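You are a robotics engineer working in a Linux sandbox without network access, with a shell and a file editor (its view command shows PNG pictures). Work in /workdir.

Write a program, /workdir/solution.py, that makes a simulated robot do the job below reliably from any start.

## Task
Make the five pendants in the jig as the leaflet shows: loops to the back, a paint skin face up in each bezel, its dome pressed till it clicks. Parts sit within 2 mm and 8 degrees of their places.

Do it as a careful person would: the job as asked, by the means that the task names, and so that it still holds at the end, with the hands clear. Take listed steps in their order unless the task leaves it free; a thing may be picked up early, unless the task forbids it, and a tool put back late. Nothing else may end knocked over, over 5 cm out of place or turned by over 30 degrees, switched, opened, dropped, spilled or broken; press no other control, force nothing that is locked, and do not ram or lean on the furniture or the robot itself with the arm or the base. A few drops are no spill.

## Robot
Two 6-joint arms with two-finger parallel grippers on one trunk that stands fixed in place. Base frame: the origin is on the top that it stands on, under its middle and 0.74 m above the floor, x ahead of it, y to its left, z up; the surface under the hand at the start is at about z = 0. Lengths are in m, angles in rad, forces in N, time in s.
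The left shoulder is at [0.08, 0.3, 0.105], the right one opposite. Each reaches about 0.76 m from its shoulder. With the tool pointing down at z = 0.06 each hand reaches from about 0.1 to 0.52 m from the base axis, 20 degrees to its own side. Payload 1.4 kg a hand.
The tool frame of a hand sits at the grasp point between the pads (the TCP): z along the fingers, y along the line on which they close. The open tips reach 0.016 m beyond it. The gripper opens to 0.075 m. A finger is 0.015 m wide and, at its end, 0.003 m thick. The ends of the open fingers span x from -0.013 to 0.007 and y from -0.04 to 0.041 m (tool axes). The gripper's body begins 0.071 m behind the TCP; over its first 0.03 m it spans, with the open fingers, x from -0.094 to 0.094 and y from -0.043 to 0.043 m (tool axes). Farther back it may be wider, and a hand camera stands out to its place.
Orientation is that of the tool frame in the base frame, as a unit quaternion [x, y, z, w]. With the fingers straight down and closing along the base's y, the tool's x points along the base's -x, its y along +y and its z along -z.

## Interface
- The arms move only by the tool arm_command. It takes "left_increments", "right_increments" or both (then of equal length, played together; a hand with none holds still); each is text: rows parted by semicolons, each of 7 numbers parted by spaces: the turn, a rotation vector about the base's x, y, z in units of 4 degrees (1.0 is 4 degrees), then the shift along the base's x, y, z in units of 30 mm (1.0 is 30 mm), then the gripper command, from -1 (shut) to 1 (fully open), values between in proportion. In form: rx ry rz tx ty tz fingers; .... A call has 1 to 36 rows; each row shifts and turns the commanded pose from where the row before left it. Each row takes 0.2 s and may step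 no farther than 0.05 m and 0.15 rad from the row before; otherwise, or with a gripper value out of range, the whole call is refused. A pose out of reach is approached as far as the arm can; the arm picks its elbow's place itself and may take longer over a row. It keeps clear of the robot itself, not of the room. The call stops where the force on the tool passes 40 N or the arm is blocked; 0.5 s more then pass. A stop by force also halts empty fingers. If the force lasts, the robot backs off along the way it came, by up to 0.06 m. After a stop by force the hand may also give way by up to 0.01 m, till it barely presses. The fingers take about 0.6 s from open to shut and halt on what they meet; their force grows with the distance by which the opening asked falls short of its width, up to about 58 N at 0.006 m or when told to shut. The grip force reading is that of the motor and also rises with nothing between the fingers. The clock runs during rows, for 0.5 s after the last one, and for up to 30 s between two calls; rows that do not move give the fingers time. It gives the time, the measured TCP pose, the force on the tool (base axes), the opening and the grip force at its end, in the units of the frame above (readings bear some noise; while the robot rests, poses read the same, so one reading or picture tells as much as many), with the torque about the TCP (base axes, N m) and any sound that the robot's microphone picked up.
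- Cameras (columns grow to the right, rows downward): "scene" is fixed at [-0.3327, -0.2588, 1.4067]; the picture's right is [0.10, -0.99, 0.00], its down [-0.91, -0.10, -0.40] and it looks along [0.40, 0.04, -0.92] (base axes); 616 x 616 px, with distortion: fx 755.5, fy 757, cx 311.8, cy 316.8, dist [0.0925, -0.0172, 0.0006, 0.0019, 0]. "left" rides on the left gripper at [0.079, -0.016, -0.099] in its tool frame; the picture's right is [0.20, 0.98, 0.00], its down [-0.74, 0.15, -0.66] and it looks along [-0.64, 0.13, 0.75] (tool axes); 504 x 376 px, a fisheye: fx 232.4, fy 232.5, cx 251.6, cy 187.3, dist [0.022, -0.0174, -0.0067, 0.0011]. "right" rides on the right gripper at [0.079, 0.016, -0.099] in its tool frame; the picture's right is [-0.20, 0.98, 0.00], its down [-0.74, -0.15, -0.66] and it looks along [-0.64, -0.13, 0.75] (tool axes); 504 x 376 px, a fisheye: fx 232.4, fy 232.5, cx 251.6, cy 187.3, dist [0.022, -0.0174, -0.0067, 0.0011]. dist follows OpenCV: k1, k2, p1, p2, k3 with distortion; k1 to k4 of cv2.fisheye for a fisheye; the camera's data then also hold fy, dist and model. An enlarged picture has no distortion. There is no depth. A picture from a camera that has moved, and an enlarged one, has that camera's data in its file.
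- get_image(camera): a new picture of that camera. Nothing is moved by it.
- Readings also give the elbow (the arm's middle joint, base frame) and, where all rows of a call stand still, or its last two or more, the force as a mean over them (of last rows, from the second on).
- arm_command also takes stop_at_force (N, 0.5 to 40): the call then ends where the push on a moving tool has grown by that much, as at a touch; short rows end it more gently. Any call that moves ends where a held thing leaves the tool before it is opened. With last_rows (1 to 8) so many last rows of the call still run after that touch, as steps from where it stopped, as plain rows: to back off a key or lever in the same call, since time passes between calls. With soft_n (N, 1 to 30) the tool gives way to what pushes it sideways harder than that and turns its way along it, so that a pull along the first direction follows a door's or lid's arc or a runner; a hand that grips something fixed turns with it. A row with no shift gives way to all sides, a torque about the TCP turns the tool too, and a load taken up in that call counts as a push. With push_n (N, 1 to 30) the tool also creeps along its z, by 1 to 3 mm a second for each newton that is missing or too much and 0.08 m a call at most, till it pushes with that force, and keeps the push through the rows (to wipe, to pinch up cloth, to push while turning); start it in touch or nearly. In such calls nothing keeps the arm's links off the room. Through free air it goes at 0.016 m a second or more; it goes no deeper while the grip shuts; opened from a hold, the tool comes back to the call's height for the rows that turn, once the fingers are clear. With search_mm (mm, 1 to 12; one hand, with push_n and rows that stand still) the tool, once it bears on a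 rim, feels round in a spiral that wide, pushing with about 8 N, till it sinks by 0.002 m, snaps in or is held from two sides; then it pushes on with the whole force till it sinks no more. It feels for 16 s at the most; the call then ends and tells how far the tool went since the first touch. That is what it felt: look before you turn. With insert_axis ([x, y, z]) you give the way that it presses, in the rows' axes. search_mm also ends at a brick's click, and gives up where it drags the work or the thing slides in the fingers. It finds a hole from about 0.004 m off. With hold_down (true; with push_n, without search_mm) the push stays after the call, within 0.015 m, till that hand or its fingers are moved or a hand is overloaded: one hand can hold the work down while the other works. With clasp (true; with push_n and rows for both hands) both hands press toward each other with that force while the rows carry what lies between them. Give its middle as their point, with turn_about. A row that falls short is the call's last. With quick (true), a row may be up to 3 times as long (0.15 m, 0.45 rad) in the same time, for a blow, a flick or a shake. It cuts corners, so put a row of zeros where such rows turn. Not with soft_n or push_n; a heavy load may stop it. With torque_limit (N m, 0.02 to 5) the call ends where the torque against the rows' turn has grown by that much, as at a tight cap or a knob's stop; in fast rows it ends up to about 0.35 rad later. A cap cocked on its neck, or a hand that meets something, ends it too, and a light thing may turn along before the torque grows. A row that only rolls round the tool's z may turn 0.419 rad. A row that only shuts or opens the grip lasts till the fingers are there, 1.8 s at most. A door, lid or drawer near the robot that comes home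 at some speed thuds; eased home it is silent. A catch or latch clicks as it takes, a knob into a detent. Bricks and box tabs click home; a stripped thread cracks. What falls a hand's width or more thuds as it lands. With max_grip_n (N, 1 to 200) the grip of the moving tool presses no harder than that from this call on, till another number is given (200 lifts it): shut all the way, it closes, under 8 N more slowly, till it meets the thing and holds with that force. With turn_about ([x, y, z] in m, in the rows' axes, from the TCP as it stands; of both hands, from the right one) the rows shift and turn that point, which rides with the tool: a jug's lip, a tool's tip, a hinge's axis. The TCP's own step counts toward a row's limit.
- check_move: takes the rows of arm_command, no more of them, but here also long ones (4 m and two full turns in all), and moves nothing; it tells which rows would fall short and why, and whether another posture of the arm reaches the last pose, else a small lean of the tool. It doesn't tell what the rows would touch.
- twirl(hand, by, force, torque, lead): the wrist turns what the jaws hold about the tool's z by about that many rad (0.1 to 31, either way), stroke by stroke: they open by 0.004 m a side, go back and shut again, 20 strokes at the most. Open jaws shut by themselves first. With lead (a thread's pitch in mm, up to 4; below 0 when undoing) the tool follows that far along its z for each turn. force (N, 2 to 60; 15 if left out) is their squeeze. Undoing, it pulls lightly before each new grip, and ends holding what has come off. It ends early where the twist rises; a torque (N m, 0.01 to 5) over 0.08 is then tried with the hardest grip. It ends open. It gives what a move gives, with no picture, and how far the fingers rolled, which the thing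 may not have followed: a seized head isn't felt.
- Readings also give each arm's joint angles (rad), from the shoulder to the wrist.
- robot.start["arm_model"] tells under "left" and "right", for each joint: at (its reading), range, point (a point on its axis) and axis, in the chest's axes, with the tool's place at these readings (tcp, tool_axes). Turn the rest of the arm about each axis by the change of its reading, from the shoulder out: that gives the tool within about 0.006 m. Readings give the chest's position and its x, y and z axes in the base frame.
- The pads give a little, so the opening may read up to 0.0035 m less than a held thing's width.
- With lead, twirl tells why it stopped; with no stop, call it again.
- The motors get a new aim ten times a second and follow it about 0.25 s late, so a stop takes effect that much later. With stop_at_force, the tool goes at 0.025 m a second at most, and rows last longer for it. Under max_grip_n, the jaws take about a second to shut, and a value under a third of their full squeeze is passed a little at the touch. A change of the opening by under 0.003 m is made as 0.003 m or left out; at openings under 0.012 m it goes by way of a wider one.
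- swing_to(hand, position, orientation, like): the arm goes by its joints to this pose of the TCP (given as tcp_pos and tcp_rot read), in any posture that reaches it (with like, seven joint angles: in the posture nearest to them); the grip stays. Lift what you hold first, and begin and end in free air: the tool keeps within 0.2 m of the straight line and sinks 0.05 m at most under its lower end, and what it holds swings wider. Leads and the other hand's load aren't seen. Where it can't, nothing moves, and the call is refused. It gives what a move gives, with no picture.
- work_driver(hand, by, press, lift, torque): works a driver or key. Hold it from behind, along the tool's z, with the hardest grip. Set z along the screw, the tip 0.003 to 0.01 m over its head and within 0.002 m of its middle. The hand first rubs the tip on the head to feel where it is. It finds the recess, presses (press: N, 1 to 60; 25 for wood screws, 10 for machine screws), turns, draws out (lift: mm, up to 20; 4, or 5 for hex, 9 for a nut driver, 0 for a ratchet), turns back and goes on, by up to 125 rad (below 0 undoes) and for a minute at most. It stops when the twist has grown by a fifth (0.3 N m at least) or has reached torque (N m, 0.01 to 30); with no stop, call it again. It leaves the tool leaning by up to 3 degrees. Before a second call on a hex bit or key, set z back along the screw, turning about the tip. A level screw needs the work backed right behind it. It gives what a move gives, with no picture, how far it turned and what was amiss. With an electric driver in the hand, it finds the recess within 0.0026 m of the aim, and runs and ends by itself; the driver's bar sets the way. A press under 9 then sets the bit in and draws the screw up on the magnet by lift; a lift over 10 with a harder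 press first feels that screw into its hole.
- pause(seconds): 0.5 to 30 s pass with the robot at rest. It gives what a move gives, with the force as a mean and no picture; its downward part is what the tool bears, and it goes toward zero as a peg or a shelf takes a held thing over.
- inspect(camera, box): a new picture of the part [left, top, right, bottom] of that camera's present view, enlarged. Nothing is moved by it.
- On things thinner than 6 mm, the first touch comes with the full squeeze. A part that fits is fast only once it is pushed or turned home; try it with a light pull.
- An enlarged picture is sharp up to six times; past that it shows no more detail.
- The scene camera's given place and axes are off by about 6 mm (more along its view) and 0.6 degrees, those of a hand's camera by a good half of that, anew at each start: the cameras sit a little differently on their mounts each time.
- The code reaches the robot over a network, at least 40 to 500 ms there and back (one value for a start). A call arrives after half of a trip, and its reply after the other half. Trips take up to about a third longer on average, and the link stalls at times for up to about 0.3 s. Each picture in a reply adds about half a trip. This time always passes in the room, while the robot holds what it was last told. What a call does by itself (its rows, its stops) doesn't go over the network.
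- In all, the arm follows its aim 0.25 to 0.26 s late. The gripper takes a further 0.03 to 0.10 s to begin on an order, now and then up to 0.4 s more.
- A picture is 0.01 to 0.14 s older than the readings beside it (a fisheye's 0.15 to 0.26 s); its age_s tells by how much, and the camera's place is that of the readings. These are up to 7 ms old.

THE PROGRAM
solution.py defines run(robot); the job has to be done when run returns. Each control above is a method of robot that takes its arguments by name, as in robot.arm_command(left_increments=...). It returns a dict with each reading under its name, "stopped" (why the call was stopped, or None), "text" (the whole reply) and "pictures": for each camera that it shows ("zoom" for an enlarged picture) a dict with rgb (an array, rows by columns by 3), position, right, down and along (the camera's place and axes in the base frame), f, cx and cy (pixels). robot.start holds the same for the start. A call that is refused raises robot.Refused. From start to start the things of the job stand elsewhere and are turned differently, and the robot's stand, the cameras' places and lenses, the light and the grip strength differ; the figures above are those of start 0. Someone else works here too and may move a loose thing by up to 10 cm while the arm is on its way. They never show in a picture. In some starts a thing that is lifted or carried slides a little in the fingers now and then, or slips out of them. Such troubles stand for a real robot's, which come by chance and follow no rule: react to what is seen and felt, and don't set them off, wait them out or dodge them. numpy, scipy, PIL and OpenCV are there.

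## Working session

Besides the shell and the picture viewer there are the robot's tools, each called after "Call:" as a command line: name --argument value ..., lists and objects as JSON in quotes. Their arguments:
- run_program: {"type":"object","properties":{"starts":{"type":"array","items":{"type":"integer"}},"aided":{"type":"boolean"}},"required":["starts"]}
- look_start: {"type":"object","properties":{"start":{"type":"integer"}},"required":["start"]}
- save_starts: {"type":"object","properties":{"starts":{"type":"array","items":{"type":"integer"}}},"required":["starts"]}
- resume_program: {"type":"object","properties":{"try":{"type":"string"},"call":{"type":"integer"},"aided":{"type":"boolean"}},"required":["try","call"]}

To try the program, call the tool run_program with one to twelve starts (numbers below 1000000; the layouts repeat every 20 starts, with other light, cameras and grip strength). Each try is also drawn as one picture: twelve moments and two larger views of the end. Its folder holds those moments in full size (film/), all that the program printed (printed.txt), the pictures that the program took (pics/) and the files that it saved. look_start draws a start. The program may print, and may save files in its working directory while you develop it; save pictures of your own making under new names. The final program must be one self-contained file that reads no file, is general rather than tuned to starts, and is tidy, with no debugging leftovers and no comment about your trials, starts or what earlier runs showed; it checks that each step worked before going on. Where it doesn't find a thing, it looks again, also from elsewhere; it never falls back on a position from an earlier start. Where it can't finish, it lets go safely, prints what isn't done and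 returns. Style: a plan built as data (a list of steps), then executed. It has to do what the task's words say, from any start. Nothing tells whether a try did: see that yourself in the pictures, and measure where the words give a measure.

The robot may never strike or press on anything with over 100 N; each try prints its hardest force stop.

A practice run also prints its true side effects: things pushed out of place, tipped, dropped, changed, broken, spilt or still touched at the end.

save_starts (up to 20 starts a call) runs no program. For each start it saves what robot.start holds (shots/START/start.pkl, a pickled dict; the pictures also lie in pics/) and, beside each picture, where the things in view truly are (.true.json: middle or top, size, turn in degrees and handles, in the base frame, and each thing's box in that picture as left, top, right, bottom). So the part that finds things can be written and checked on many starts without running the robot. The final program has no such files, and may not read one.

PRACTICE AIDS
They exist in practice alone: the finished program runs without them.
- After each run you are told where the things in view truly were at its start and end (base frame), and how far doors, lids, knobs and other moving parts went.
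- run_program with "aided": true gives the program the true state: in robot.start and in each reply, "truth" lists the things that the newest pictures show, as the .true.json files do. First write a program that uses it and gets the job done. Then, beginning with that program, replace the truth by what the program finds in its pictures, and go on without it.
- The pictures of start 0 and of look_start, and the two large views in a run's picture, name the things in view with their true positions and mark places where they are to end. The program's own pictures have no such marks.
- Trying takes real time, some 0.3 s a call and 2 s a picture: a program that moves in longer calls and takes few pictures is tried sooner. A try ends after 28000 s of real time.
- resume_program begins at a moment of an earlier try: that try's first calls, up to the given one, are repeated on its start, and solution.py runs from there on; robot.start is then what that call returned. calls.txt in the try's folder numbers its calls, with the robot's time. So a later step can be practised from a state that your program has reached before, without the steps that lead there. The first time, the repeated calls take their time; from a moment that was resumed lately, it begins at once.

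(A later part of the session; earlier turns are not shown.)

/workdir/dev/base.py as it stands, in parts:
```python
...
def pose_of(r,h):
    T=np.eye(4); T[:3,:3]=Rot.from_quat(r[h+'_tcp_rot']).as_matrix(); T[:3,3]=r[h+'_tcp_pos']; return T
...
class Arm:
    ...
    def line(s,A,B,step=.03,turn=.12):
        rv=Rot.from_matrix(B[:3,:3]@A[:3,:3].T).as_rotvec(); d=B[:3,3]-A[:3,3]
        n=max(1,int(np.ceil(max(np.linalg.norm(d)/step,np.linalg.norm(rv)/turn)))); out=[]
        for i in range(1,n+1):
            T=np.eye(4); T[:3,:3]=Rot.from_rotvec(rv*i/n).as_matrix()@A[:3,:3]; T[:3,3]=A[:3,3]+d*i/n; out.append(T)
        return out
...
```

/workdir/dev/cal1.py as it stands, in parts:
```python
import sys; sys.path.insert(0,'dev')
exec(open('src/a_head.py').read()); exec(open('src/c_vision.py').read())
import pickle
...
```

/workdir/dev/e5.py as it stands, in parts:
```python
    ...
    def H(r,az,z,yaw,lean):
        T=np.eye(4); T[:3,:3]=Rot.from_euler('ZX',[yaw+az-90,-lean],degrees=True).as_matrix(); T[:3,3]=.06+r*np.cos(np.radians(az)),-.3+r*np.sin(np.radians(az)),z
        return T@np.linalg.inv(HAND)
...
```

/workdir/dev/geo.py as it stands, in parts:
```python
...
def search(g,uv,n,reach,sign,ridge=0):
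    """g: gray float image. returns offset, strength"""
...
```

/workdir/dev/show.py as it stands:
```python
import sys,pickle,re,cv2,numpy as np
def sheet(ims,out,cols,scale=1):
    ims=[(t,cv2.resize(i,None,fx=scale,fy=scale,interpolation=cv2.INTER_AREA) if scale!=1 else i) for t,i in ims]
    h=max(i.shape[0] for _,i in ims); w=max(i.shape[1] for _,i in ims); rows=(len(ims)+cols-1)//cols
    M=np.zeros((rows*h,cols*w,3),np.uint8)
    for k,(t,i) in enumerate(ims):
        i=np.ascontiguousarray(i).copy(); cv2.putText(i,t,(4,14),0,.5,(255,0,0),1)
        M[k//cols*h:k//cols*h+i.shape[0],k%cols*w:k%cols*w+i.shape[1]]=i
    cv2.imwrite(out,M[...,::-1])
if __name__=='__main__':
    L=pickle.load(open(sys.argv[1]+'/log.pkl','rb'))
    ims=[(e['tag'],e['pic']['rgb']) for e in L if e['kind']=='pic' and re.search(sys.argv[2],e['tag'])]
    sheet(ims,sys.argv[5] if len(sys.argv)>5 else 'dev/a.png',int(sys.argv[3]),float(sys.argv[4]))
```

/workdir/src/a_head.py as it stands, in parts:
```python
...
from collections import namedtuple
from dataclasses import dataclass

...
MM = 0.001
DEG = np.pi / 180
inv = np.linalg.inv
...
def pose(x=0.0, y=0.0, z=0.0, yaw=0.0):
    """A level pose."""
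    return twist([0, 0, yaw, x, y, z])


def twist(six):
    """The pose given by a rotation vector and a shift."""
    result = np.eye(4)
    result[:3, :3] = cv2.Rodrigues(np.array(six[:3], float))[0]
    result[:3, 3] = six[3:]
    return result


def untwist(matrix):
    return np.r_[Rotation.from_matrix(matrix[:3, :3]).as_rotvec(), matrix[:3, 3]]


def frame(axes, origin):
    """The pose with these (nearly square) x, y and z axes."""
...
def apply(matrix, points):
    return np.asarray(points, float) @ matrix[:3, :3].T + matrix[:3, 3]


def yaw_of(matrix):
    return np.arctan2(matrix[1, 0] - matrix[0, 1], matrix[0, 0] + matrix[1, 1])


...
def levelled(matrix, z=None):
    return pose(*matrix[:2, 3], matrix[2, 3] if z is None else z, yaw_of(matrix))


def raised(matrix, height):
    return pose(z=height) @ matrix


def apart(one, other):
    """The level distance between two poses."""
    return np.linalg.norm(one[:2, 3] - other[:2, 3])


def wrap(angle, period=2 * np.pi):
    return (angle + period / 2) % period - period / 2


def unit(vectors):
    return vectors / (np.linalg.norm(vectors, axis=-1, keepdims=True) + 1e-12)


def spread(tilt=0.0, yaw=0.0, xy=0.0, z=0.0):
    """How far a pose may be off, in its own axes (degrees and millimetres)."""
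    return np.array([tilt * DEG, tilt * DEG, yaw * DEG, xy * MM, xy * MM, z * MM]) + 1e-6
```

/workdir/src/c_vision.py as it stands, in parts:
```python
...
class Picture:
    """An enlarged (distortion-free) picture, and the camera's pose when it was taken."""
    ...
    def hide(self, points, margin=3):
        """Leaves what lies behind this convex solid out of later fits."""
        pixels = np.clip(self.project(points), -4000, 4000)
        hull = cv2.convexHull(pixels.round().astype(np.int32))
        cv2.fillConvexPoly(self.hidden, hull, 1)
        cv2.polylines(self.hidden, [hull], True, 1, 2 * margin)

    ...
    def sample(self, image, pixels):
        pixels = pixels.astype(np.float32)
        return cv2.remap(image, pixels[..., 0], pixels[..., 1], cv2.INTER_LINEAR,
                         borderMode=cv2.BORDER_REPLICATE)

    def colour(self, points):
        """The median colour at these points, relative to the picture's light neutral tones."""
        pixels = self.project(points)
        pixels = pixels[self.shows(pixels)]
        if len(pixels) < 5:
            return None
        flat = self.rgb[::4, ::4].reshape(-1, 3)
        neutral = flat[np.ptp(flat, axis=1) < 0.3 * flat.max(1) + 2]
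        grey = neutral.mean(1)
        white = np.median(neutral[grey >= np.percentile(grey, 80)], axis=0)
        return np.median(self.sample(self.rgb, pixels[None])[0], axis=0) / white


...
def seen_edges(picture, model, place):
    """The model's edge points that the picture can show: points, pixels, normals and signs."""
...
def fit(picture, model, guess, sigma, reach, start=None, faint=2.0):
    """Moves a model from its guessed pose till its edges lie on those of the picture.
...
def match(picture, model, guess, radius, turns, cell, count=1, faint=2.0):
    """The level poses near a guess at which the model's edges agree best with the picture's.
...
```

View /workdir/dev/a.png

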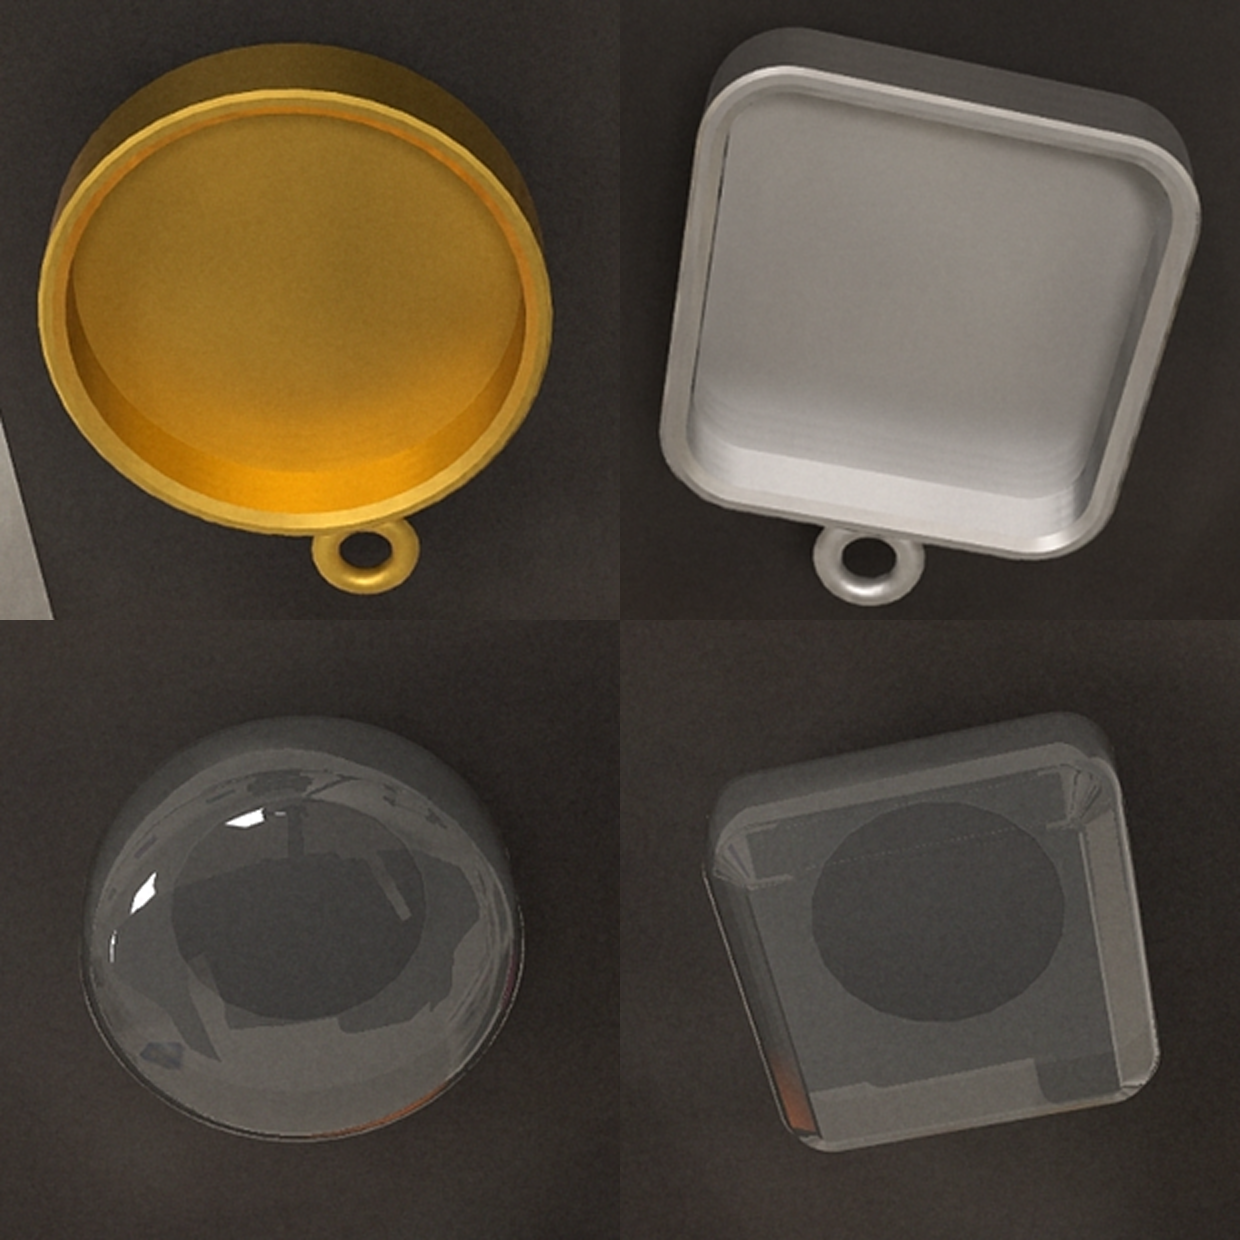

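```bash
cd /workdir && df -h . | tail -1
cat > src/b_kit.py <<'E'

# ------------------------------------------------------------------ the kit

@dataclass(frozen=True)
class Shape:
    """A rounded rectangle: half the sides of its core and the radius round that, in mm."""
    name: str
    core: tuple
    radius: float
    period: float       # the least turn after which it looks the same, 0 for any

    def outline(self, step=1.2):
        """Points of the core's edge, and the way outward from each."""
        points, normals = [], []
        count = max(4, int(np.pi / 2 * self.radius / step))
        for quarter, corner in enumerate(((1, 1), (-1, 1), (-1, -1), (1, -1))):
            corner = np.multiply(corner, self.core)
            angles = (quarter + (np.arange(count) + 0.5) / count) * np.pi / 2
            points += [corner] * count
            normals += list(np.c_[np.cos(angles), np.sin(angles)])
            outward = np.array([np.cos((quarter + 1) * np.pi / 2), np.sin((quarter + 1) * np.pi / 2)])
            length = 2 * self.core[quarter % 2]
            pieces = int(length / step)
            for piece in range(pieces):
                points.append(corner + np.array([-outward[1], outward[0]]) * length * (piece + 0.5) / pieces)
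                normals.append(outward)
        return np.array(points, float), np.array(normals)

    def width(self, turn=0.0):
        """The width between fingers that are turned so far against it, in metres."""
        return 2 * MM * (self.radius + np.abs([np.cos(turn), np.sin(turn)]) @ self.core)


ROUND = Shape("round", (0, 0), 18.0, 0.0)
OVAL = Shape("oval", (0, 6), 15.0, np.pi)
SQUARE = Shape("square", (12, 12), 4.5, np.pi / 2)


class Contour:
    """The silhouette of level rings round a shape, each given as (growth, height) in mm.

    sign is 1 where it is brighter outside, -1 where darker and 0 where that varies;
    facing is 1 for only the stretch toward the eye, -1 for only the one away from it.
    """

    def __init__(self, shape, rings, sign=0, facing=0, at=(0, 0), step=1.2, toward=None):
        core, normals = shape.outline(step)
        if toward is not None:
            kept = normals @ toward > -0.5
            core, normals = core[kept], normals[kept]
        self.outward = np.c_[normals, np.zeros(len(core))]
        self.rings = MM * np.array([np.c_[at + core + (shape.radius + growth) * normals,
                                          np.full(len(core), height)] for growth, height in rings])
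        self.sign, self.facing = sign, facing

    def edges(self, eye):
        rays = self.rings - eye
        slopes = (rays * self.outward).sum(2) / np.maximum(-rays[..., 2], 1e-3)
        kept = np.flatnonzero(self.facing * slopes[0] <= -0.15 * abs(self.facing))
        outward = self.outward[kept]
        return (self.rings[slopes.argmax(0)[kept], kept], outward[:, [1, 0, 2]] * [-1, 1, 0],
                outward, np.full(len(kept), self.sign))


class Strokes:
    """Straight edges, each given as (start, end, outward, sign, number of points) in mm."""

    def __init__(self, strokes):
        rows = [(MM * (np.add(start, np.subtract(end, start) * share)), unit(np.subtract(end, start)),
                 outward, sign)
                for start, end, outward, sign, count in strokes
                for share in np.arange(1, count + 1) / (count + 1)]
        self.columns = tuple(np.array(column, float) for column in zip(*rows))

    def edges(self, eye):
        return self.columns


class Model:
    """The edges that a thing shows, the level at which most of them lie, and their extent."""

    def __init__(self, level, radius, *lines):
        self.level, self.radius, self.lines = level * MM, radius * MM, lines

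    def edges(self, eye):
        return tuple(np.concatenate(column) for column in zip(*(line.edges(eye) for line in self.lines)))


WALL = 2.45             # mm that a bezel reaches beyond its skin and dome
FLOOR = 2.0 * MM        # a bezel's floor
HEIGHTS = {"bezel": 9 * MM, "skin": 3 * MM, "dome": 12 * MM}
LOOP = Shape("loop", (0, 0), 4.7, 0.0)


def loop_middle(shape):
    return 0, shape.core[1] + shape.radius + WALL + 3.3


@cache
def part_model(kind, shape):
    radius = np.hypot(*shape.core) + shape.radius
    if kind == "bezel":
        at = loop_middle(shape)
        return Model(8, radius + 11,
                     Contour(shape, [(WALL, 9)]), Contour(shape, [(WALL, 0)], facing=1),
                     Contour(shape, [(0.5, 7.8)], step=2.4),
                     Contour(LOOP, [(0, 7.7)], at=at, step=0.6, toward=(0, 1)),
                     Contour(LOOP, [(-2.5, 7.7)], at=at, step=0.9))
    if kind == "skin":
        return Model(3, radius, Contour(shape, [(0, 3)]), Contour(shape, [(0, 0)], facing=1, step=2.4))
    if shape is SQUARE:
        wall, cap = 8.0, [(-3.5, 12)]
    else:
        wall = 7.0
        cap = [(shape.radius * (np.cos(angle) - 1), wall + (12 - wall) * np.sin(angle))
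               for angle in np.linspace(0.1, 1.0, 10)]
    return Model(4, radius, Contour(shape, [(0, 0), (0, wall)] + cap),
                 Contour(shape, [(0, wall)], facing=1, step=2.4))


def hull(shape, growth, low, high):
    """The corners of an upright solid round a shape; growth in mm, low and high in metres."""
    rings = [(growth, low / MM), (growth, high / MM)]
    return Contour(shape, rings, step=4).rings.reshape(-1, 3)


@dataclass(frozen=True)
class Pendant:
    """One pendant of the leaflet, and its nest on the jig (mm to the right and to the back)."""
    nest: tuple
    shape: Shape
    metal: str
    paint: str


LEAFLET = (
    Pendant((-35, 30), SQUARE, "silver", "orange"),
    Pendant((35, 30), SQUARE, "gold", "purple"),
    Pendant((-66, -34), ROUND, "gold", "pink"),
    Pendant((0, -34), OVAL, "copper", "green"),
    Pendant((66, -34), ROUND, "silver", "blue"),
)

# The four fences of a nest: core and radius of their outer edge, its span in degrees,
# and how far behind the nest's middle the mark for the loop lies.
FENCES = {SQUARE: ((12.3, 12.3), 12.2, (0, 90), 23.62),
          ROUND: ((0, 0), 25.93, (24, 66), 25.15),
          OVAL: ((0.6, 6.8), 22.0, (23, 67), 28.3)}
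FENCE_HEIGHT = 4.9 * MM
JIG_TOP, BOARD_TOP, POST_TOP = 10 * MM, 6 * MM, 15 * MM
JIG_PLATE = Shape("jig", (97, 69), 1.0, np.pi)
BOARD_PLATE = Shape("board", (134, 69), 1.0, np.pi)
POSTS = [(x * MM, y * MM) for x in (-105, -35, 35, 105) for y in (-37, 37)]


def jig_model():
    strokes, marks = [], []
    for pendant in LEAFLET:
        core, radius, span, mark = FENCES[pendant.shape]
        angles = np.linspace(*span, 4) * DEG
        for mirror in ((1, 1, 1), (1, -1, 1), (-1, 1, 1), (-1, -1, 1)):
            middle = np.r_[pendant.nest + np.multiply(core, mirror[:2]), FENCE_HEIGHT / MM]
            rays = np.c_[np.cos(angles), np.sin(angles), 0 * angles] * mirror
            corners = middle + radius * rays
            strokes += [(corners[k], corners[k + 1], rays[k] + rays[k + 1], -1, 3) for k in range(3)]
            strokes += [(corners[end], corners[end] - 3 * rays[end], rays[end] - rays[inner], -1, 2)
                        for end, inner in ((0, 1), (3, 2))]
        at = np.add(pendant.nest, (0, mark))
        marks += [Contour(Shape("mark", (0, 0), size, 0.0), [(0, 0)], sign, at=at, step=2)
                  for size, sign in ((5.16, 1), (4.22, -1))]
    return Model(4, 105, Strokes(strokes), *marks)


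JIG = jig_model()
JIG_AND_PLATE = Model(3, 122, *JIG.lines,
                      Contour(JIG_PLATE, [(0, -JIG_TOP / MM), (0, 0)], step=3))
BOARD = Model(4, 155, Contour(BOARD_PLATE, [(0, 0), (0, BOARD_TOP / MM)], sign=1, step=4))

# The hand's frame has its origin midway between the pads' tips, x along the line on which
# they close, y away from the camera and z up the fingers.  HAND is its pose in the tool's.
HAND = frame([[0, -1, 0], [-1, 0, 0], [0, 0, -1]], [0.0015, 0, 0.0152])
FULL_OPENING = 75 * MM
TIP_HALF_WIDTH = 5.5 * MM


def finger_model(opening):
    strokes = []
    for side in (1, -1):
        def at(x, y, z):
            return side * (x + opening / 2 / MM), y, z
        strokes += [(at(0, -5.35, 0), at(0, 5.48, 0.04), (-side, 0, 0), 1, 8),
                    (at(0, 5.48, 0.04), at(0, 22.7, 20), (-side, 0, 0), 1, 8),
                    (at(2.85, -5.81, 0.3), at(4.96, -5.69, 12), (side, 0, 0), 1, 12),
                    (at(-0.2, -5.35, 0), at(1.1, -5.35, 0), (0, -1, -1), 1, 2),
                    (at(1.2, -5.67, -0.3), at(2.4, -5.67, -0.3), (0, -1, -1), 1, 3)]
    return Model(0, 45, Strokes(strokes))


def finger_solids(opening):
    """Convex solids that together cover both fingers, in the hand's frame."""
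    sections = [(-0.4, 3, -6, 5.5), (14, 5.5, -6, 17.6), (30, 15, -7, 32), (80, 34, -14, 45)]
    return [MM * np.array([(side * (opening / 2 / MM + x), y, z)
                           for z, thick, near, far in sections[k:k + 2]
                           for x in (0, thick) for y in (near, far)])
            for side in (1, -1) for k in range(len(sections) - 1)]

E
sed -i 's/^from dataclasses import dataclass$/from dataclasses import dataclass\nfrom functools import cache/' src/a_head.py
cat > dev/lib.py <<'E'
import sys,glob,pickle,json,time,os; sys.path.insert(0,'/workdir/dev')
for _f in sorted(glob.glob('/workdir/src/*.py')): exec(compile(open(_f).read(),_f,'exec'))
from show import sheet
def draw(p,items,k=1,mask=True):
    im=p.rgb.copy()
    if mask: im[p.hidden>0]=im[p.hidden>0]*[.8,.8,1]+[0,0,30]
    im=cv2.resize(np.clip(im,0,255).astype(np.uint8),None,fx=k,fy=k,interpolation=cv2.INTER_CUBIC)
    for n,(m,T) in enumerate(items):
        for u in seen_edges(p,m,T)[1]: cv2.circle(im,tuple(((u+.5)*k).astype(int).tolist()),0 if k<2 else 1,[(0,255,255),(255,0,0),(0,255,0),(255,0,255)][n%4],-1)
    return im
def six(T): d=untwist(T); return '[%5.1f %5.1f %5.1f | %6.2f %6.2f %6.2f]'%(*(d[:3]/DEG),*(d[3:]/MM))
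E
cat > dev/t1.py <<'E'
from lib import *
from base import pose_of
L=[e for e in pickle.load(open('runs/005_start5/log.pkl','rb')) if e['kind']=='pic']; ims=[]
for e in L:
    if e['tag'] in ('jig1','jig6','fing0','fing-0.5'):
        p=Picture(e['pic']); H=pose_of(e['r'],'right')@HAND; w=e['r']['right_width']
        if e['tag']=='jig1' or 1:
            fs=[fit(p,finger_model(w),H,spread(.2,.2,4,4),.004,H@pose(dx*MM,dy*MM)) for dx in (-3,0,3) for dy in (-4,0,4)]; f=max(fs,key=lambda f:f.support); H=f.pose
        for s in finger_solids(w): p.hide(apply(H,s))
        G=pose(.2707,-.1943,.01,-90*DEG); t=time.time()
        (sc,T),=match(p,JIG_AND_PLATE,G,.03,np.arange(-8,8.1,2)*DEG,.0015); t1=time.time()
        g=fit(p,JIG_AND_PLATE,G,spread(4,4,20,10),.006,T); print(e['tag'],f.support,sc,g.support,g.count,six(inv(G)@g.pose),t1-t,time.time()-t1)
        ims.append((e['tag'],draw(p,[(JIG_AND_PLATE,g.pose)])))
for t,d in pickle.load(open('dev/partviews.pkl','rb')):
    p=Picture.__new__(Picture); p.__dict__=d; n=t['name'].split(); sh={'round':ROUND,'oval':OVAL,'square':SQUARE}[n[0]]; m=part_model(n[-1],sh)
    G=pose(*t['centre'][:2],.015,t['yaw']*DEG)@pose(y=-.004*(n[-1]=='bezel'))
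    (sc,T),=match(p,m,G,.01,np.arange(-12,12.1,4)*DEG,.0006); f=fit(p,m,G,spread(1,10,5,1.5),.0015,T)
    print(t['name'],'%.2f %.2f'%(sc,f.support),six(inv(G)@f.pose),p.colour(apply(f.pose,hull(sh,-4,.002,.003))).round(2))
sheet(ims,'dev/a.png',2)
E
python3 dev/t1.py
```

```text
/dev/vda        252G  1.8G   80G   3% /
jig1 1.0 0.49972963333129883 0.9730639730639731 594 [ -1.6  -1.5  -0.2 | -11.28  -1.36   0.43] 0.07010221481323242 0.037691354751586914
jig6 1.0 0.4226185977458954 0.976878612716763 519 [ -1.9  -1.1  -0.1 | -11.41  -0.96   0.65] 0.04709005355834961 0.032410383224487305
fing0 1.0 0.2679724097251892 1.0 324 [ -1.9  -1.1  -0.1 | -11.05  -3.31  -0.15] 0.09045720100402832 0.029156923294067383
fing-0.5 0.803030303030303 0.2624710202217102 1.0 310 [ -2.0  -1.1  -0.1 | -11.06  -3.40  -0.10] 0.07726025581359863 0.030871152877807617
round bezel 0.85 0.77 [ -0.1  -0.2   0.3 |   0.36  -0.37  -0.42] [0.88 0.67 0.21]
round paint skin 0.83 0.89 [  0.1   0.1   2.0 |  -0.35  -0.79  -0.64] [0.77 0.31 0.54]
oval bezel 0.76 0.78 [  0.2   0.4  -0.1 |   0.03   0.62  -1.50] [0.69 0.36 0.19]
oval paint skin 0.80 0.98 [  0.0  -0.1  -0.2 |   0.68   0.22  -1.00] [0.97 1.94 0.94]
round bezel 0.63 0.60 [ -0.1  -0.1  -0.0 |   0.58  -0.04  -0.91] [0.81 0.81 0.81]
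round paint skin 0.83 0.94 [  0.1   0.0   1.7 |   0.40   0.65  -0.78] [0.32 0.42 0.78]
square bezel 0.76 0.78 [ -0.0  -0.1  -0.1 |   0.28   0.14  -0.71] [0.81 0.8  0.8 ]
square paint skin 0.87 0.97 [ -0.7  -0.2  -0.1 |  -0.52  -0.80  -0.87] [1.33 0.76 0.4 ]
square bezel 0.84 0.85 [  0.2   0.0  -0.1 |   0.02   0.28  -0.90] [0.87 0.67 0.2 ]
square paint skin 0.86 1.00 [ -0.1  -0.1   0.0 |   0.16   0.05  -0.83] [0.65 0.51 1.03]
round glass dome 0.73 0.78 [ -0.0  -0.7   0.6 |  -0.27  -0.44  -0.07] [0.48 0.47 0.47]
oval glass dome 0.76 0.90 [  0.6  -1.6  -0.4 |  -0.68  -0.12  -1.67] [0.93 0.93 0.92]
round glass dome 0.75 0.73 [ -0.6   0.2  -0.1 |  -0.44  -0.82  -0.09] [0.43 0.43 0.42]
square glass dome 0.71 0.97 [ -0.4   0.0   0.1 |  -0.50   0.61  -1.76] [0.45 0.46 0.47]
square glass dome 0.62 0.95 [ -1.0  -0.4  -0.1 |  -0.69  -0.19  -1.14] [0.41 0.41 0.41]
```

View /workdir/dev/a.png

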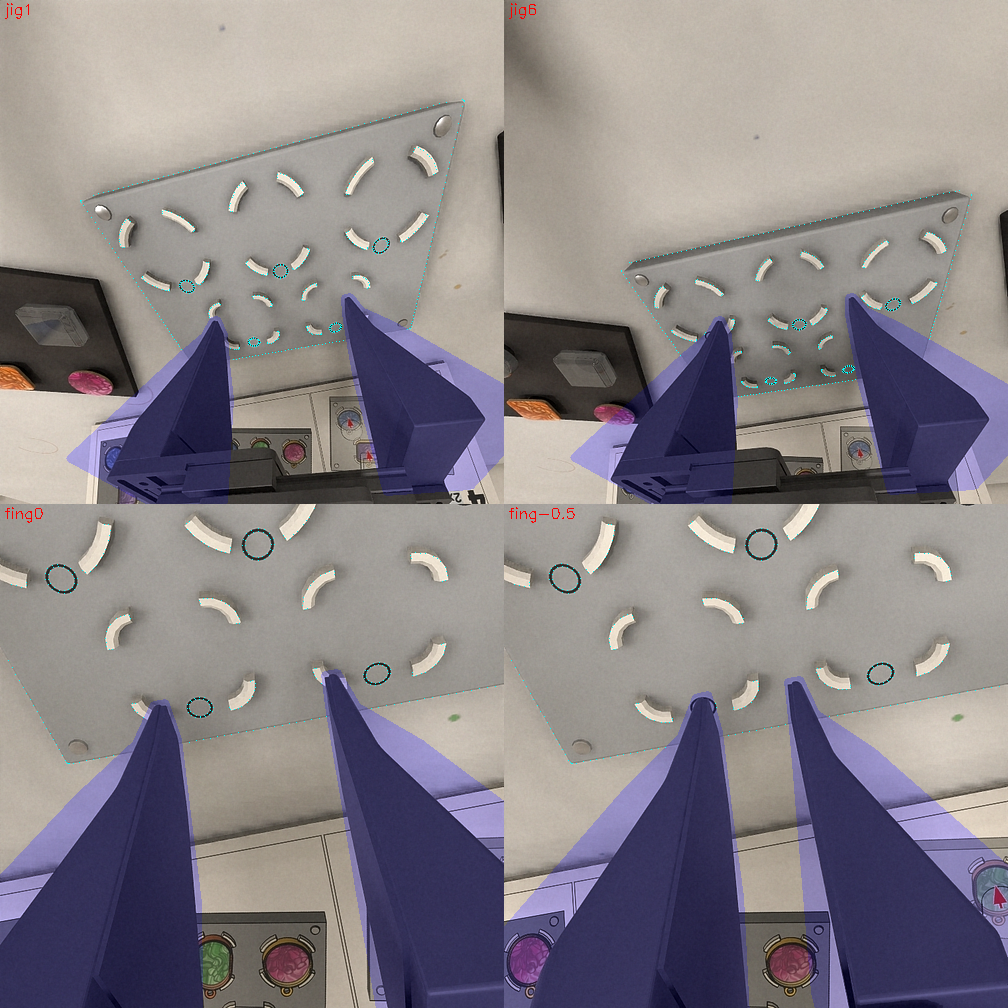

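```bash
cd /workdir && sed -i 's/(30, 15, -7, 32), (80, 34, -14, 45)/(30, 12, -7, 27), (80, 30, -12, 30)/' src/b_kit.py && python3 - <<'E'
s=open('src/c_vision.py').read()
s=s.replace('''        """The median colour at these points, relative to the picture's light neutral tones."""''','''        """The colour at these points, freed of the light's cast and scaled to a peak of 1."""''')
s=s.replace('''        return np.median(self.sample(self.rgb, pixels[None])[0], axis=0) / white
''','''        colour = np.median(self.sample(self.rgb, pixels[None])[0], axis=0) / (white + 1)
        return colour / (colour.max() + 1e-6)
''')
open('src/c_vision.py','w').write(s)
E
cat > src/d_arm.py <<'E'

# ------------------------------------------------------------------ cameras and arms

class Trouble(Exception):
    """A step cannot go on as it was planned."""


def enlarge(robot, camera, place, points):
    """An enlarged picture that just holds these points, by a camera that has this pose."""
    lens = robot.start["pictures"][camera]
    size = np.array(lens["rgb"].shape[1::-1])
    seen = apply(inv(place), points)
    angles = np.arctan2(np.linalg.norm(seen[:, :2], axis=1), seen[:, 2])
    radii = np.tan(np.minimum(angles, 1.2)) if camera == "scene" else angles
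    pixels = [lens["cx"], lens["cy"]] + lens["f"] * radii[:, None] * unit(seen[:, :2])
    if camera != "scene":
        pixels = np.clip(pixels, [lens["cx"] - 165, 0], [lens["cx"] + 165, 290])
    side = int(np.clip(np.ptp(pixels, axis=0).max(), 84, size.min()))
    corner = np.clip((pixels.min(0) + pixels.max(0) - side) / 2, 0, size - side).astype(int)
    reply = robot.inspect(camera=camera, box=[*corner.tolist(), *(corner + side).tolist()])
    return Picture(reply["pictures"]["zoom"])


class Arm:
    """One arm, with what has been learnt of how it differs from its readings.

    The joints stick, so a pose is reached well only by a move that ends with every joint
    running the same way as the last time.  lower() makes such a move and keeps the lag.
    """

    JOINTS = [0, 1, 3, 4, 5, 6]
    RUN_UP = np.array([0.03, 0, 0, 0, -0.03, 0.035])    # of the joints that a descent leaves still
    RISE = 24 * MM
    CARRY_HEIGHT = 66 * MM
    INNER_RADIUS = 0.185        # nearer to its foot, the hand may not turn freely
    GRIP_FORCE = 15

    def __init__(self, robot, side):
        self.robot, self.side = robot, side
        model = robot.start["arm_model"][side]
        chest = frame(robot.start["chest axes"], robot.start["chest position"])
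        self.rest = np.array(model["at"])[self.JOINTS]
        self.limits = np.array(model["range"])[self.JOINTS]
        self.pivots = apply(chest, np.array(model["point"])[self.JOINTS])
        self.axes = unit(np.array(model["axis"])[self.JOINTS] @ chest[:3, :3].T)
        self.rest_pose = chest @ frame(model["tool_axes"], model["tcp"]) @ HAND
        self.foot = self.pivots[0, :2]
        self.lag = np.zeros(6)
        self.slant, self.lift = np.zeros(3), 0.0
        self.fingers = 1.0
        self.note(robot.start)
        self.aim = self.read
        self.mount = inv(self.read) @ Picture(robot.start["pictures"][side]).camera
        self.knows_tips = False

    def note(self, reply):
        tool = np.eye(4)
        tool[:3, :3] = Rotation.from_quat(reply[f"{self.side}_tcp_rot"]).as_matrix()
        tool[:3, 3] = reply[f"{self.side}_tcp_pos"]
        self.read = tool @ HAND
        self.opening = reply[f"{self.side}_width"]

    # Geometry

    def forward(self, joints):
        """The hand's pose at these joint angles, and how it moves with each of them."""
        chain, axes, pivots = np.eye(4), [], []
        for axis, pivot, turn in zip(self.axes, self.pivots, joints - self.rest):
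            axes.append(chain[:3, :3] @ axis)
            pivots.append(apply(chain, pivot))
            link = twist([*(axis * turn), 0, 0, 0])
            link[:3, 3] = pivot - link[:3, :3] @ pivot
            chain = chain @ link
        hand = chain @ self.rest_pose
        return hand, np.c_[axes, np.cross(axes, hand[:3, 3] - pivots)].T

    def solve(self, hand):
        """The joint angles for a pose of the hand."""
        bearing = self.bearing(hand)
        joints = np.array([bearing, 0.2, 1.8, 1.15, 1.57, wrap(bearing - yaw_of(hand) - np.pi / 2)])
        for _ in range(20):
            now, slopes = self.forward(joints)
            miss = np.r_[untwist(hand @ inv(now))[:3], (hand - now)[:3, 3]]
            step = np.linalg.solve(slopes.T @ slopes + 1e-7 * np.eye(6), slopes.T @ miss)
            joints += step / max(1, np.abs(step).max() / 0.5)
            if np.abs(step).max() < 1e-4:
                break
        return joints

    def bearing(self, place):
        return np.arctan2(*(place[:2, 3] - self.foot)[::-1])

    def radius(self, place):
        return np.linalg.norm(place[:2, 3] - self.foot)

    def corrected(self, place, way=1):
        """The true pose for a pose that is read or, with way -1, the other way round."""
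        result = raised(place, way * self.lift)
        slant = apply(pose(yaw=self.bearing(place)), way * self.slant)
        result[:3, :3] = twist([*slant, 0, 0, 0])[:3, :3] @ place[:3, :3]
        return result

    @property
    def hand(self):
        return self.corrected(self.read)

    def learn(self, seen, z):
        """Corrects the readings by a level thing of this height; gives the correction."""
        before = self.hand
        truly = levelled(seen, z) @ inv(seen) @ before
        turn = untwist(truly @ inv(self.read))[:3]
        self.slant = apply(pose(yaw=-self.bearing(self.read)), turn) * [1, 1, 0]
        self.lift = truly[2, 3] - self.read[2, 3]
        return self.hand @ inv(before)

    def margin(self, goal):
        """How far the joints stay from their ends at this pose."""
        joints = self.solve(self.corrected(goal, -1))
        return np.minimum(joints - self.limits[:, 0], self.limits[:, 1] - joints).min()

    def clear(self, goals):
        """Whether the robot lets the hand go to the first of these poses and on through the rest."""
        goals = [self.corrected(goal, -1) for goal in goals]
        route = self.route(goals[0])
        route = route[::-(1 + len(route) // 20)][::-1]
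        reply = self.robot.check_move(**self.rows(route + goals))
        short = re.search(r"fall short: row ([\d, ]+)", reply["text"])
        return not short or max(map(int, re.findall(r"\d+", short[1]))) <= len(route)

    def route(self, end):
        """Poses that lead at carrying height to above this one, round the arm's own foot."""
        def over(place, bearing=None, radius=None):
            bearing = self.bearing(place) if bearing is None else bearing
            radius = self.radius(place) if radius is None else radius
            result = pose(yaw=bearing - self.bearing(place)) @ place
            result[:2, 3] = self.foot + radius * np.array([np.cos(bearing), np.sin(bearing)])
            result[2, 3] = max(place[2, 3], self.CARRY_HEIGHT - self.lift)
            return result

        ends = [over(place, radius=max(self.radius(place), self.INNER_RADIUS)) for place in (self.aim, end)]
        turns = [untwist(pose(yaw=np.pi / 2 - self.bearing(place)) @ place)[:3] for place in ends]
        count = int(max(apart(*ends) / 0.03, np.linalg.norm(turns[1] - turns[0]) / 0.12)) + 2
        poses = [over(self.aim)]
        for share in np.linspace(0, 1, count):
            place = pose(*((1 - share) * ends[0] + share * ends[1])[:3, 3])
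            turn = twist([*((1 - share) * turns[0] + share * turns[1]), 0, 0, 0])
            place = place @ pose(yaw=self.bearing(place) - np.pi / 2) @ turn
            poses.append(over(place, radius=max(self.radius(place), self.INNER_RADIUS)))
        return poses + [over(end)]

    # Moves

    def rows(self, poses):
        tools = [place @ inv(HAND) for place in [self.aim, *poses]]
        rows = [[*untwist(after @ inv(before))[:3] / (4 * DEG), *(after - before)[:3, 3] / 0.03, self.fingers]
                for before, after in zip(tools, tools[1:])]
        return {f"{self.side}_increments": "; ".join(" ".join(f"{v:.5f}" for v in row) for row in rows)}

    def play(self, poses, **options):
        """Commands these poses, one row each unless they lie too far apart; gives the last reply."""
        steps = []
        for before, after in zip([self.aim, *poses], poses):
            change = untwist(inv(before) @ after)
            count = int(max(np.linalg.norm(change[:3]) / 0.14, np.linalg.norm(change[3:]) / 0.04)) + 1
            steps += [before @ twist(change * (k + 1) / count) for k in range(count)]
        for first in range(0, len(steps), 36):
            part = steps[first:first + 36]
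            reply = self.robot.arm_command(**self.rows(part), **options)
            self.note(reply)
            short = re.search(r"out of reach[^:]*: row ([\d, ]+)", reply["text"])
            fell_short = short and max(map(int, re.findall(r"\d+", short[1]))) >= len(part)
            self.aim = self.read if reply["stopped"] or fell_short else part[-1]
            if reply["stopped"]:
                break
        return reply

    def move(self, poses):
        reply = self.play(poses)
        if reply["stopped"]:
            raise Trouble(f"the {self.side} arm was stopped: {reply['stopped']}")

    def open_to(self, opening):
        """Sets the opening that the fingers take during the next move."""
        self.fingers = float(np.clip(2 * opening / FULL_OPENING - 1, -1, 1))

    def grip(self, opening=0.0):
        """Opens or shuts the fingers where the hand stands."""
        self.open_to(opening)
        self.play([self.aim] * 2, max_grip_n=self.GRIP_FORCE)

    def rise(self, height):
        self.move([raised(self.aim, height / 2)] + [raised(self.aim, height)] * 3)

    def travel(self, goal):
        self.move(self.route(self.corrected(goal, -1)) + [self.corrected(goal, -1)] * 2)

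    def lower(self, goal, far=False):
        """Comes straight down onto a pose, after a run-up above it."""
        end = self.forward(self.solve(self.corrected(goal, -1)) + self.lag)[0]
        top = self.solve(raised(end, self.RISE))
        top[3] = min(top[3], self.limits[3, 1] - 0.02)
        top, back = self.forward(top)[0], self.forward(top + self.RUN_UP)[0]
        lead = self.route(top) if far else [raised(self.aim, max(top[2, 3] - self.aim[2, 3], 0))] * 2
        self.move(lead + [back, back, top, top]
                  + [raised(end, height * MM) for height in (12, 4, 0, 0, 0)])
        self.lag = np.clip(self.solve(self.aim) - self.solve(self.read), -0.05, 0.05)

    # The hand's camera

    def view(self, points):
        """An enlarged picture of these points, with the fingers marked as hiding what is behind."""
        picture = enlarge(self.robot, self.side, self.hand @ self.mount, points)
        picture.camera = self.hand @ self.mount
        for solid in finger_solids(self.opening):
            picture.hide(apply(self.hand, solid))
        return picture

    def find_tips(self):
        """Measures where the camera sits against the open fingers; it takes a light background."""
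        picture = enlarge(self.robot, self.side, self.mount,
                          MM * np.array([(-48, -12, 0), (48, -12, 0), (-48, 25, 20), (48, 25, 20)]))
        picture.camera = self.mount
        model = finger_model(FULL_OPENING)
        best = max((fit(picture, model, np.eye(4), spread(0.2, 0.2, 4, 4), 4 * MM, pose(x * MM, y * MM))
                    for x in (-4, 0, 4) for y in (-5, 0, 5)), key=lambda found: found.support)
        if best.support > 0.9:
            self.mount = inv(best.pose) @ self.mount
            self.knows_tips = True

E
cat > dev/rec.py <<'E'


# ---- dev recorder
import pickle as _pickle, traceback as _tb, time as _time
class _Rec:
    def __init__(s,robot):
        s._r=robot; s.start=robot.start; s.Refused=robot.Refused; s.log=[]
    def __getattr__(s,n):
        f=getattr(s._r,n)
        def call(**k):
            try: r=f(**k)
            except Exception as e: s.log.append((n,k,e.__class__.__name__+str(e))); raise
            q=dict(r); q['pictures']={c:{a:(b if a!='rgb' else cv2.imencode('.png',np.ascontiguousarray(b),[16,1])[1]) for a,b in p.items()} for c,p in r.get('pictures',{}).items()}
            s.log.append((n,k,q)); return r
        return call
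_run=run
def run(robot):
    rec=_Rec(robot)
    try: _run(rec)
    except Exception: print(_tb.format_exc()[-900:])
    finally: _pickle.dump(dict(start=dict(robot.start),log=rec.log,source=_SOURCE),open('rec.pkl','wb'))
E
cat > dev/build.py <<'E'
import sys,glob
src=''.join(open(f).read() for f in sorted(glob.glob('/workdir/src/*.py')))
if sys.argv[1:]==['final']: out=src
else:
    for f in sys.argv[1:]: src+='\n'+open(f).read()
    out=src+'\n_SOURCE=%r\n'%src+open('/workdir/dev/rec.py').read()
compile(out,'solution','exec'); open('/workdir/solution.py','w').write(out); print(len(src.splitlines()),'lines')
E
cat > dev/x1.py <<'E'
def run(robot):
    arms=[Arm(robot,s) for s in ('left','right')]
    scene=Picture(robot.start['pictures']['scene']).camera
    def tiles():
        for y in (-.42,-.14,.14,.42):
            enlarge(robot,'scene',scene,np.array([(.0,y-.3,0),(.0,y+.3,0),(.45,y-.3,0),(.45,y+.3,0)]))
    tiles()
    for a in arms:
        a.travel(pose(*(a.foot+[.22,0]),.12,-np.pi/2)); a.find_tips(); print(a.knows_tips,end=' ')
        a.view(np.array([(.1,a.foot[1]-.3,0),(.1,a.foot[1]+.3,0),(.4,a.foot[1],0)]))
    tiles()
    for a,s in zip(arms,(-1,1)):
        a.travel(pose(*(a.foot+[.13,s*.16]),.12,-np.pi/2+s*.3))
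        a.view(np.array([(.1,a.foot[1]+s*.16-.3,0),(.1,a.foot[1]+s*.16+.3,0),(.4,a.foot[1],0)]))
    tiles()
E
python3 dev/build.py dev/x1.py
```

```text
711 lines
```

Call:
run_program --starts '[9,17]'

```text
start 9: the program ran to its end; ended at 13 s after 22 calls; force stops 0; side effects: none; picture: runs/010_start9/film.png
truly, at the start (base frame, m): round bezel middle [0.234, -0.094, 0.02], turned -63.0 degrees; round paint skin middle [0.225, -0.457, 0.016], turned -104.0 degrees; oval bezel middle [0.167, 0.104, 0.02], turned -77.0 degrees; oval paint skin middle [0.255, 0.061, 0.016], turned -76.0 degrees; round bezel middle [0.304, -0.07, 0.02], turned -67.0 degrees; round paint skin middle [0.233, 0.127, 0.016], turned -71.0 degrees; square bezel middle [0.211, -0.028, 0.02], turned -64.0 degrees; square paint skin middle [0.22, -0.527, 0.016], turned -89.0 degrees; square bezel middle [0.189, 0.037, 0.02], turned -83.0 degrees; square paint skin middle [0.278, -0.006, 0.016], turned -61.0 degrees; round glass dome middle [0.146, -0.521, 0.021], turned -102.0 degrees; oval glass dome middle [0.214, -0.596, 0.021], turned -98.0 degrees; round glass dome middle [0.135, -0.661, 0.021], turned -94.0 degrees; square glass dome middle [0.151, -0.451, 0.021], turned -90.0 degrees; square glass dome middle [0.141, -0.591, 0.021], turned -86.0 degrees; leaflet middle [0.5, -0.312, 0.133], turned -96.0 degrees
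truly, at the end (base frame, m): round bezel middle [0.234, -0.094, 0.02], turned -63.0 degrees; round paint skin middle [0.225, -0.457, 0.016], turned -104.0 degrees; oval bezel middle [0.167, 0.104, 0.02], turned -77.0 degrees; oval paint skin middle [0.255, 0.061, 0.016], turned -76.0 degrees; round bezel middle [0.304, -0.07, 0.02], turned -67.0 degrees; round paint skin middle [0.233, 0.127, 0.016], turned -71.0 degrees; square bezel middle [0.211, -0.028, 0.02], turned -64.0 degrees; square paint skin middle [0.22, -0.527, 0.016], turned -89.0 degrees; square bezel middle [0.189, 0.037, 0.02], turned -83.0 degrees; square paint skin middle [0.278, -0.006, 0.016], turned -61.0 degrees; round glass dome middle [0.146, -0.521, 0.021], turned -102.0 degrees; oval glass dome middle [0.214, -0.596, 0.021], turned -98.0 degrees; round glass dome middle [0.135, -0.661, 0.021], turned -94.0 degrees; square glass dome middle [0.151, -0.451, 0.021], turned -90.0 degrees; square glass dome middle [0.141, -0.591, 0.021], turned -86.0 degrees; bezel board middle [0.232, 0.016, 0.008], turned -71.0 degrees
True True

start 17: the program ran to its end; ended at 14 s after 22 calls; force stops 0; side effects: none; picture: runs/010_start17/film.png
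truly, at the start (base frame, m): round bezel middle [0.26, 0.088, 0.02], turned -81.0 degrees; round paint skin middle [0.231, -0.274, 0.016], turned -101.0 degrees; oval bezel middle [0.259, 0.297, 0.02], turned -95.0 degrees; oval paint skin middle [0.329, 0.228, 0.016], turned -94.0 degrees; round bezel middle [0.335, 0.089, 0.02], turned -85.0 degrees; round paint skin middle [0.329, 0.298, 0.016], turned -89.0 degrees; square bezel middle [0.26, 0.158, 0.02], turned -82.0 degrees; square paint skin middle [0.229, -0.344, 0.016], turned -86.0 degrees; square bezel middle [0.259, 0.227, 0.02], turned -101.0 degrees; square paint skin middle [0.33, 0.158, 0.016], turned -79.0 degrees; oval glass dome middle [0.228, -0.414, 0.021], turned -95.0 degrees; round glass dome middle [0.152, -0.482, 0.021], turned -91.0 degrees; square glass dome middle [0.157, -0.272, 0.021], turned -87.0 degrees; leaflet middle [0.517, -0.176, 0.133], turned -95.0 degrees; bezel board middle [0.292, 0.193, 0.008], turned -89.0 degrees; dome board middle [0.191, -0.378, 0.008], turned -91.0 degrees
truly, at the end (base frame, m): round bezel middle [0.26, 0.088, 0.02], turned -81.0 degrees; round paint skin middle [0.231, -0.274, 0.016], turned -101.0 degrees; oval bezel middle [0.259, 0.297, 0.02], turned -95.0 degrees; oval paint skin middle [0.329, 0.228, 0.016], turned -94.0 degrees; round bezel middle [0.335, 0.089, 0.02], turned -85.0 degrees; round paint skin middle [0.329, 0.298, 0.016], turned -89.0 degrees; square bezel middle [0.26, 0.158, 0.02], turned -82.0 degrees; square paint skin middle [0.229, -0.344, 0.016], turned -86.0 degrees; square bezel middle [0.259, 0.227, 0.02], turned -101.0 degrees; square paint skin middle [0.33, 0.158, 0.016], turned -79.0 degrees; round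 glass dome middle [0.155, -0.342, 0.021], turned -99.0 degrees; oval glass dome middle [0.228, -0.414, 0.021], turned -95.0 degrees; square glass dome middle [0.157, -0.272, 0.021], turned -87.0 degrees; square glass dome middle [0.154, -0.412, 0.021], turned -83.0 degrees; bezel board middle [0.292, 0.193, 0.008], turned -89.0 degrees; dome board middle [0.191, -0.378, 0.008], turned -91.0 degrees
False True
```

```bash
cd /workdir && cat >> dev/lib.py <<'E'
def load(run):
    run=glob.glob(f'/workdir/runs/{run}*')[0] if not os.path.isdir(run) else run
    R=pickle.load(open(run+'/rec.pkl','rb'))
    for n,k,r in R['log']:
        if isinstance(r,dict):
            for p in r['pictures'].values(): p['rgb']=cv2.imdecode(p['rgb'],1)
    return R
def pics(R): return [(i,k['camera'],list(r['pictures'].values())[0]) for i,(n,k,r) in enumerate(R['log']) if isinstance(r,dict) and r['pictures']]
E
cd dev; python3 - <<'E'
from lib import *
ims=[]
for r in ('010_start9','010_start17'):
    R=load(r); P=pics(R); print([ (i,k.get('box')) for i,(n,k,_) in enumerate(R['log']) if n=='inspect'][:8])
    ims+=[(f'{i} {c}',cv2.resize(p['rgb'],(308,308),interpolation=cv2.INTER_AREA)) for n,(i,c,p) in enumerate(P) if n in (0,1,4,5,6,7,8,9,12,13,14,15)]
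sheet(ims,'a.png',6,.8)
E
```

```text
[(0, [98, 98, 616, 616]), (1, [82, 111, 525, 554]), (2, [8, 51, 394, 437]), (3, [0, 4, 343, 347]), (5, [166, 95, 332, 261]), (6, [86, 0, 416, 330]), (8, [170, 94, 336, 260]), (9, [86, 0, 416, 330])]
[(0, [231, 87, 616, 472]), (1, [164, 133, 550, 519]), (2, [19, 181, 405, 567]), (3, [0, 231, 385, 616]), (5, [165, 93, 332, 260]), (6, [86, 0, 416, 330]), (8, [171, 94, 337, 260]), (9, [86, 0, 416, 330])]
```

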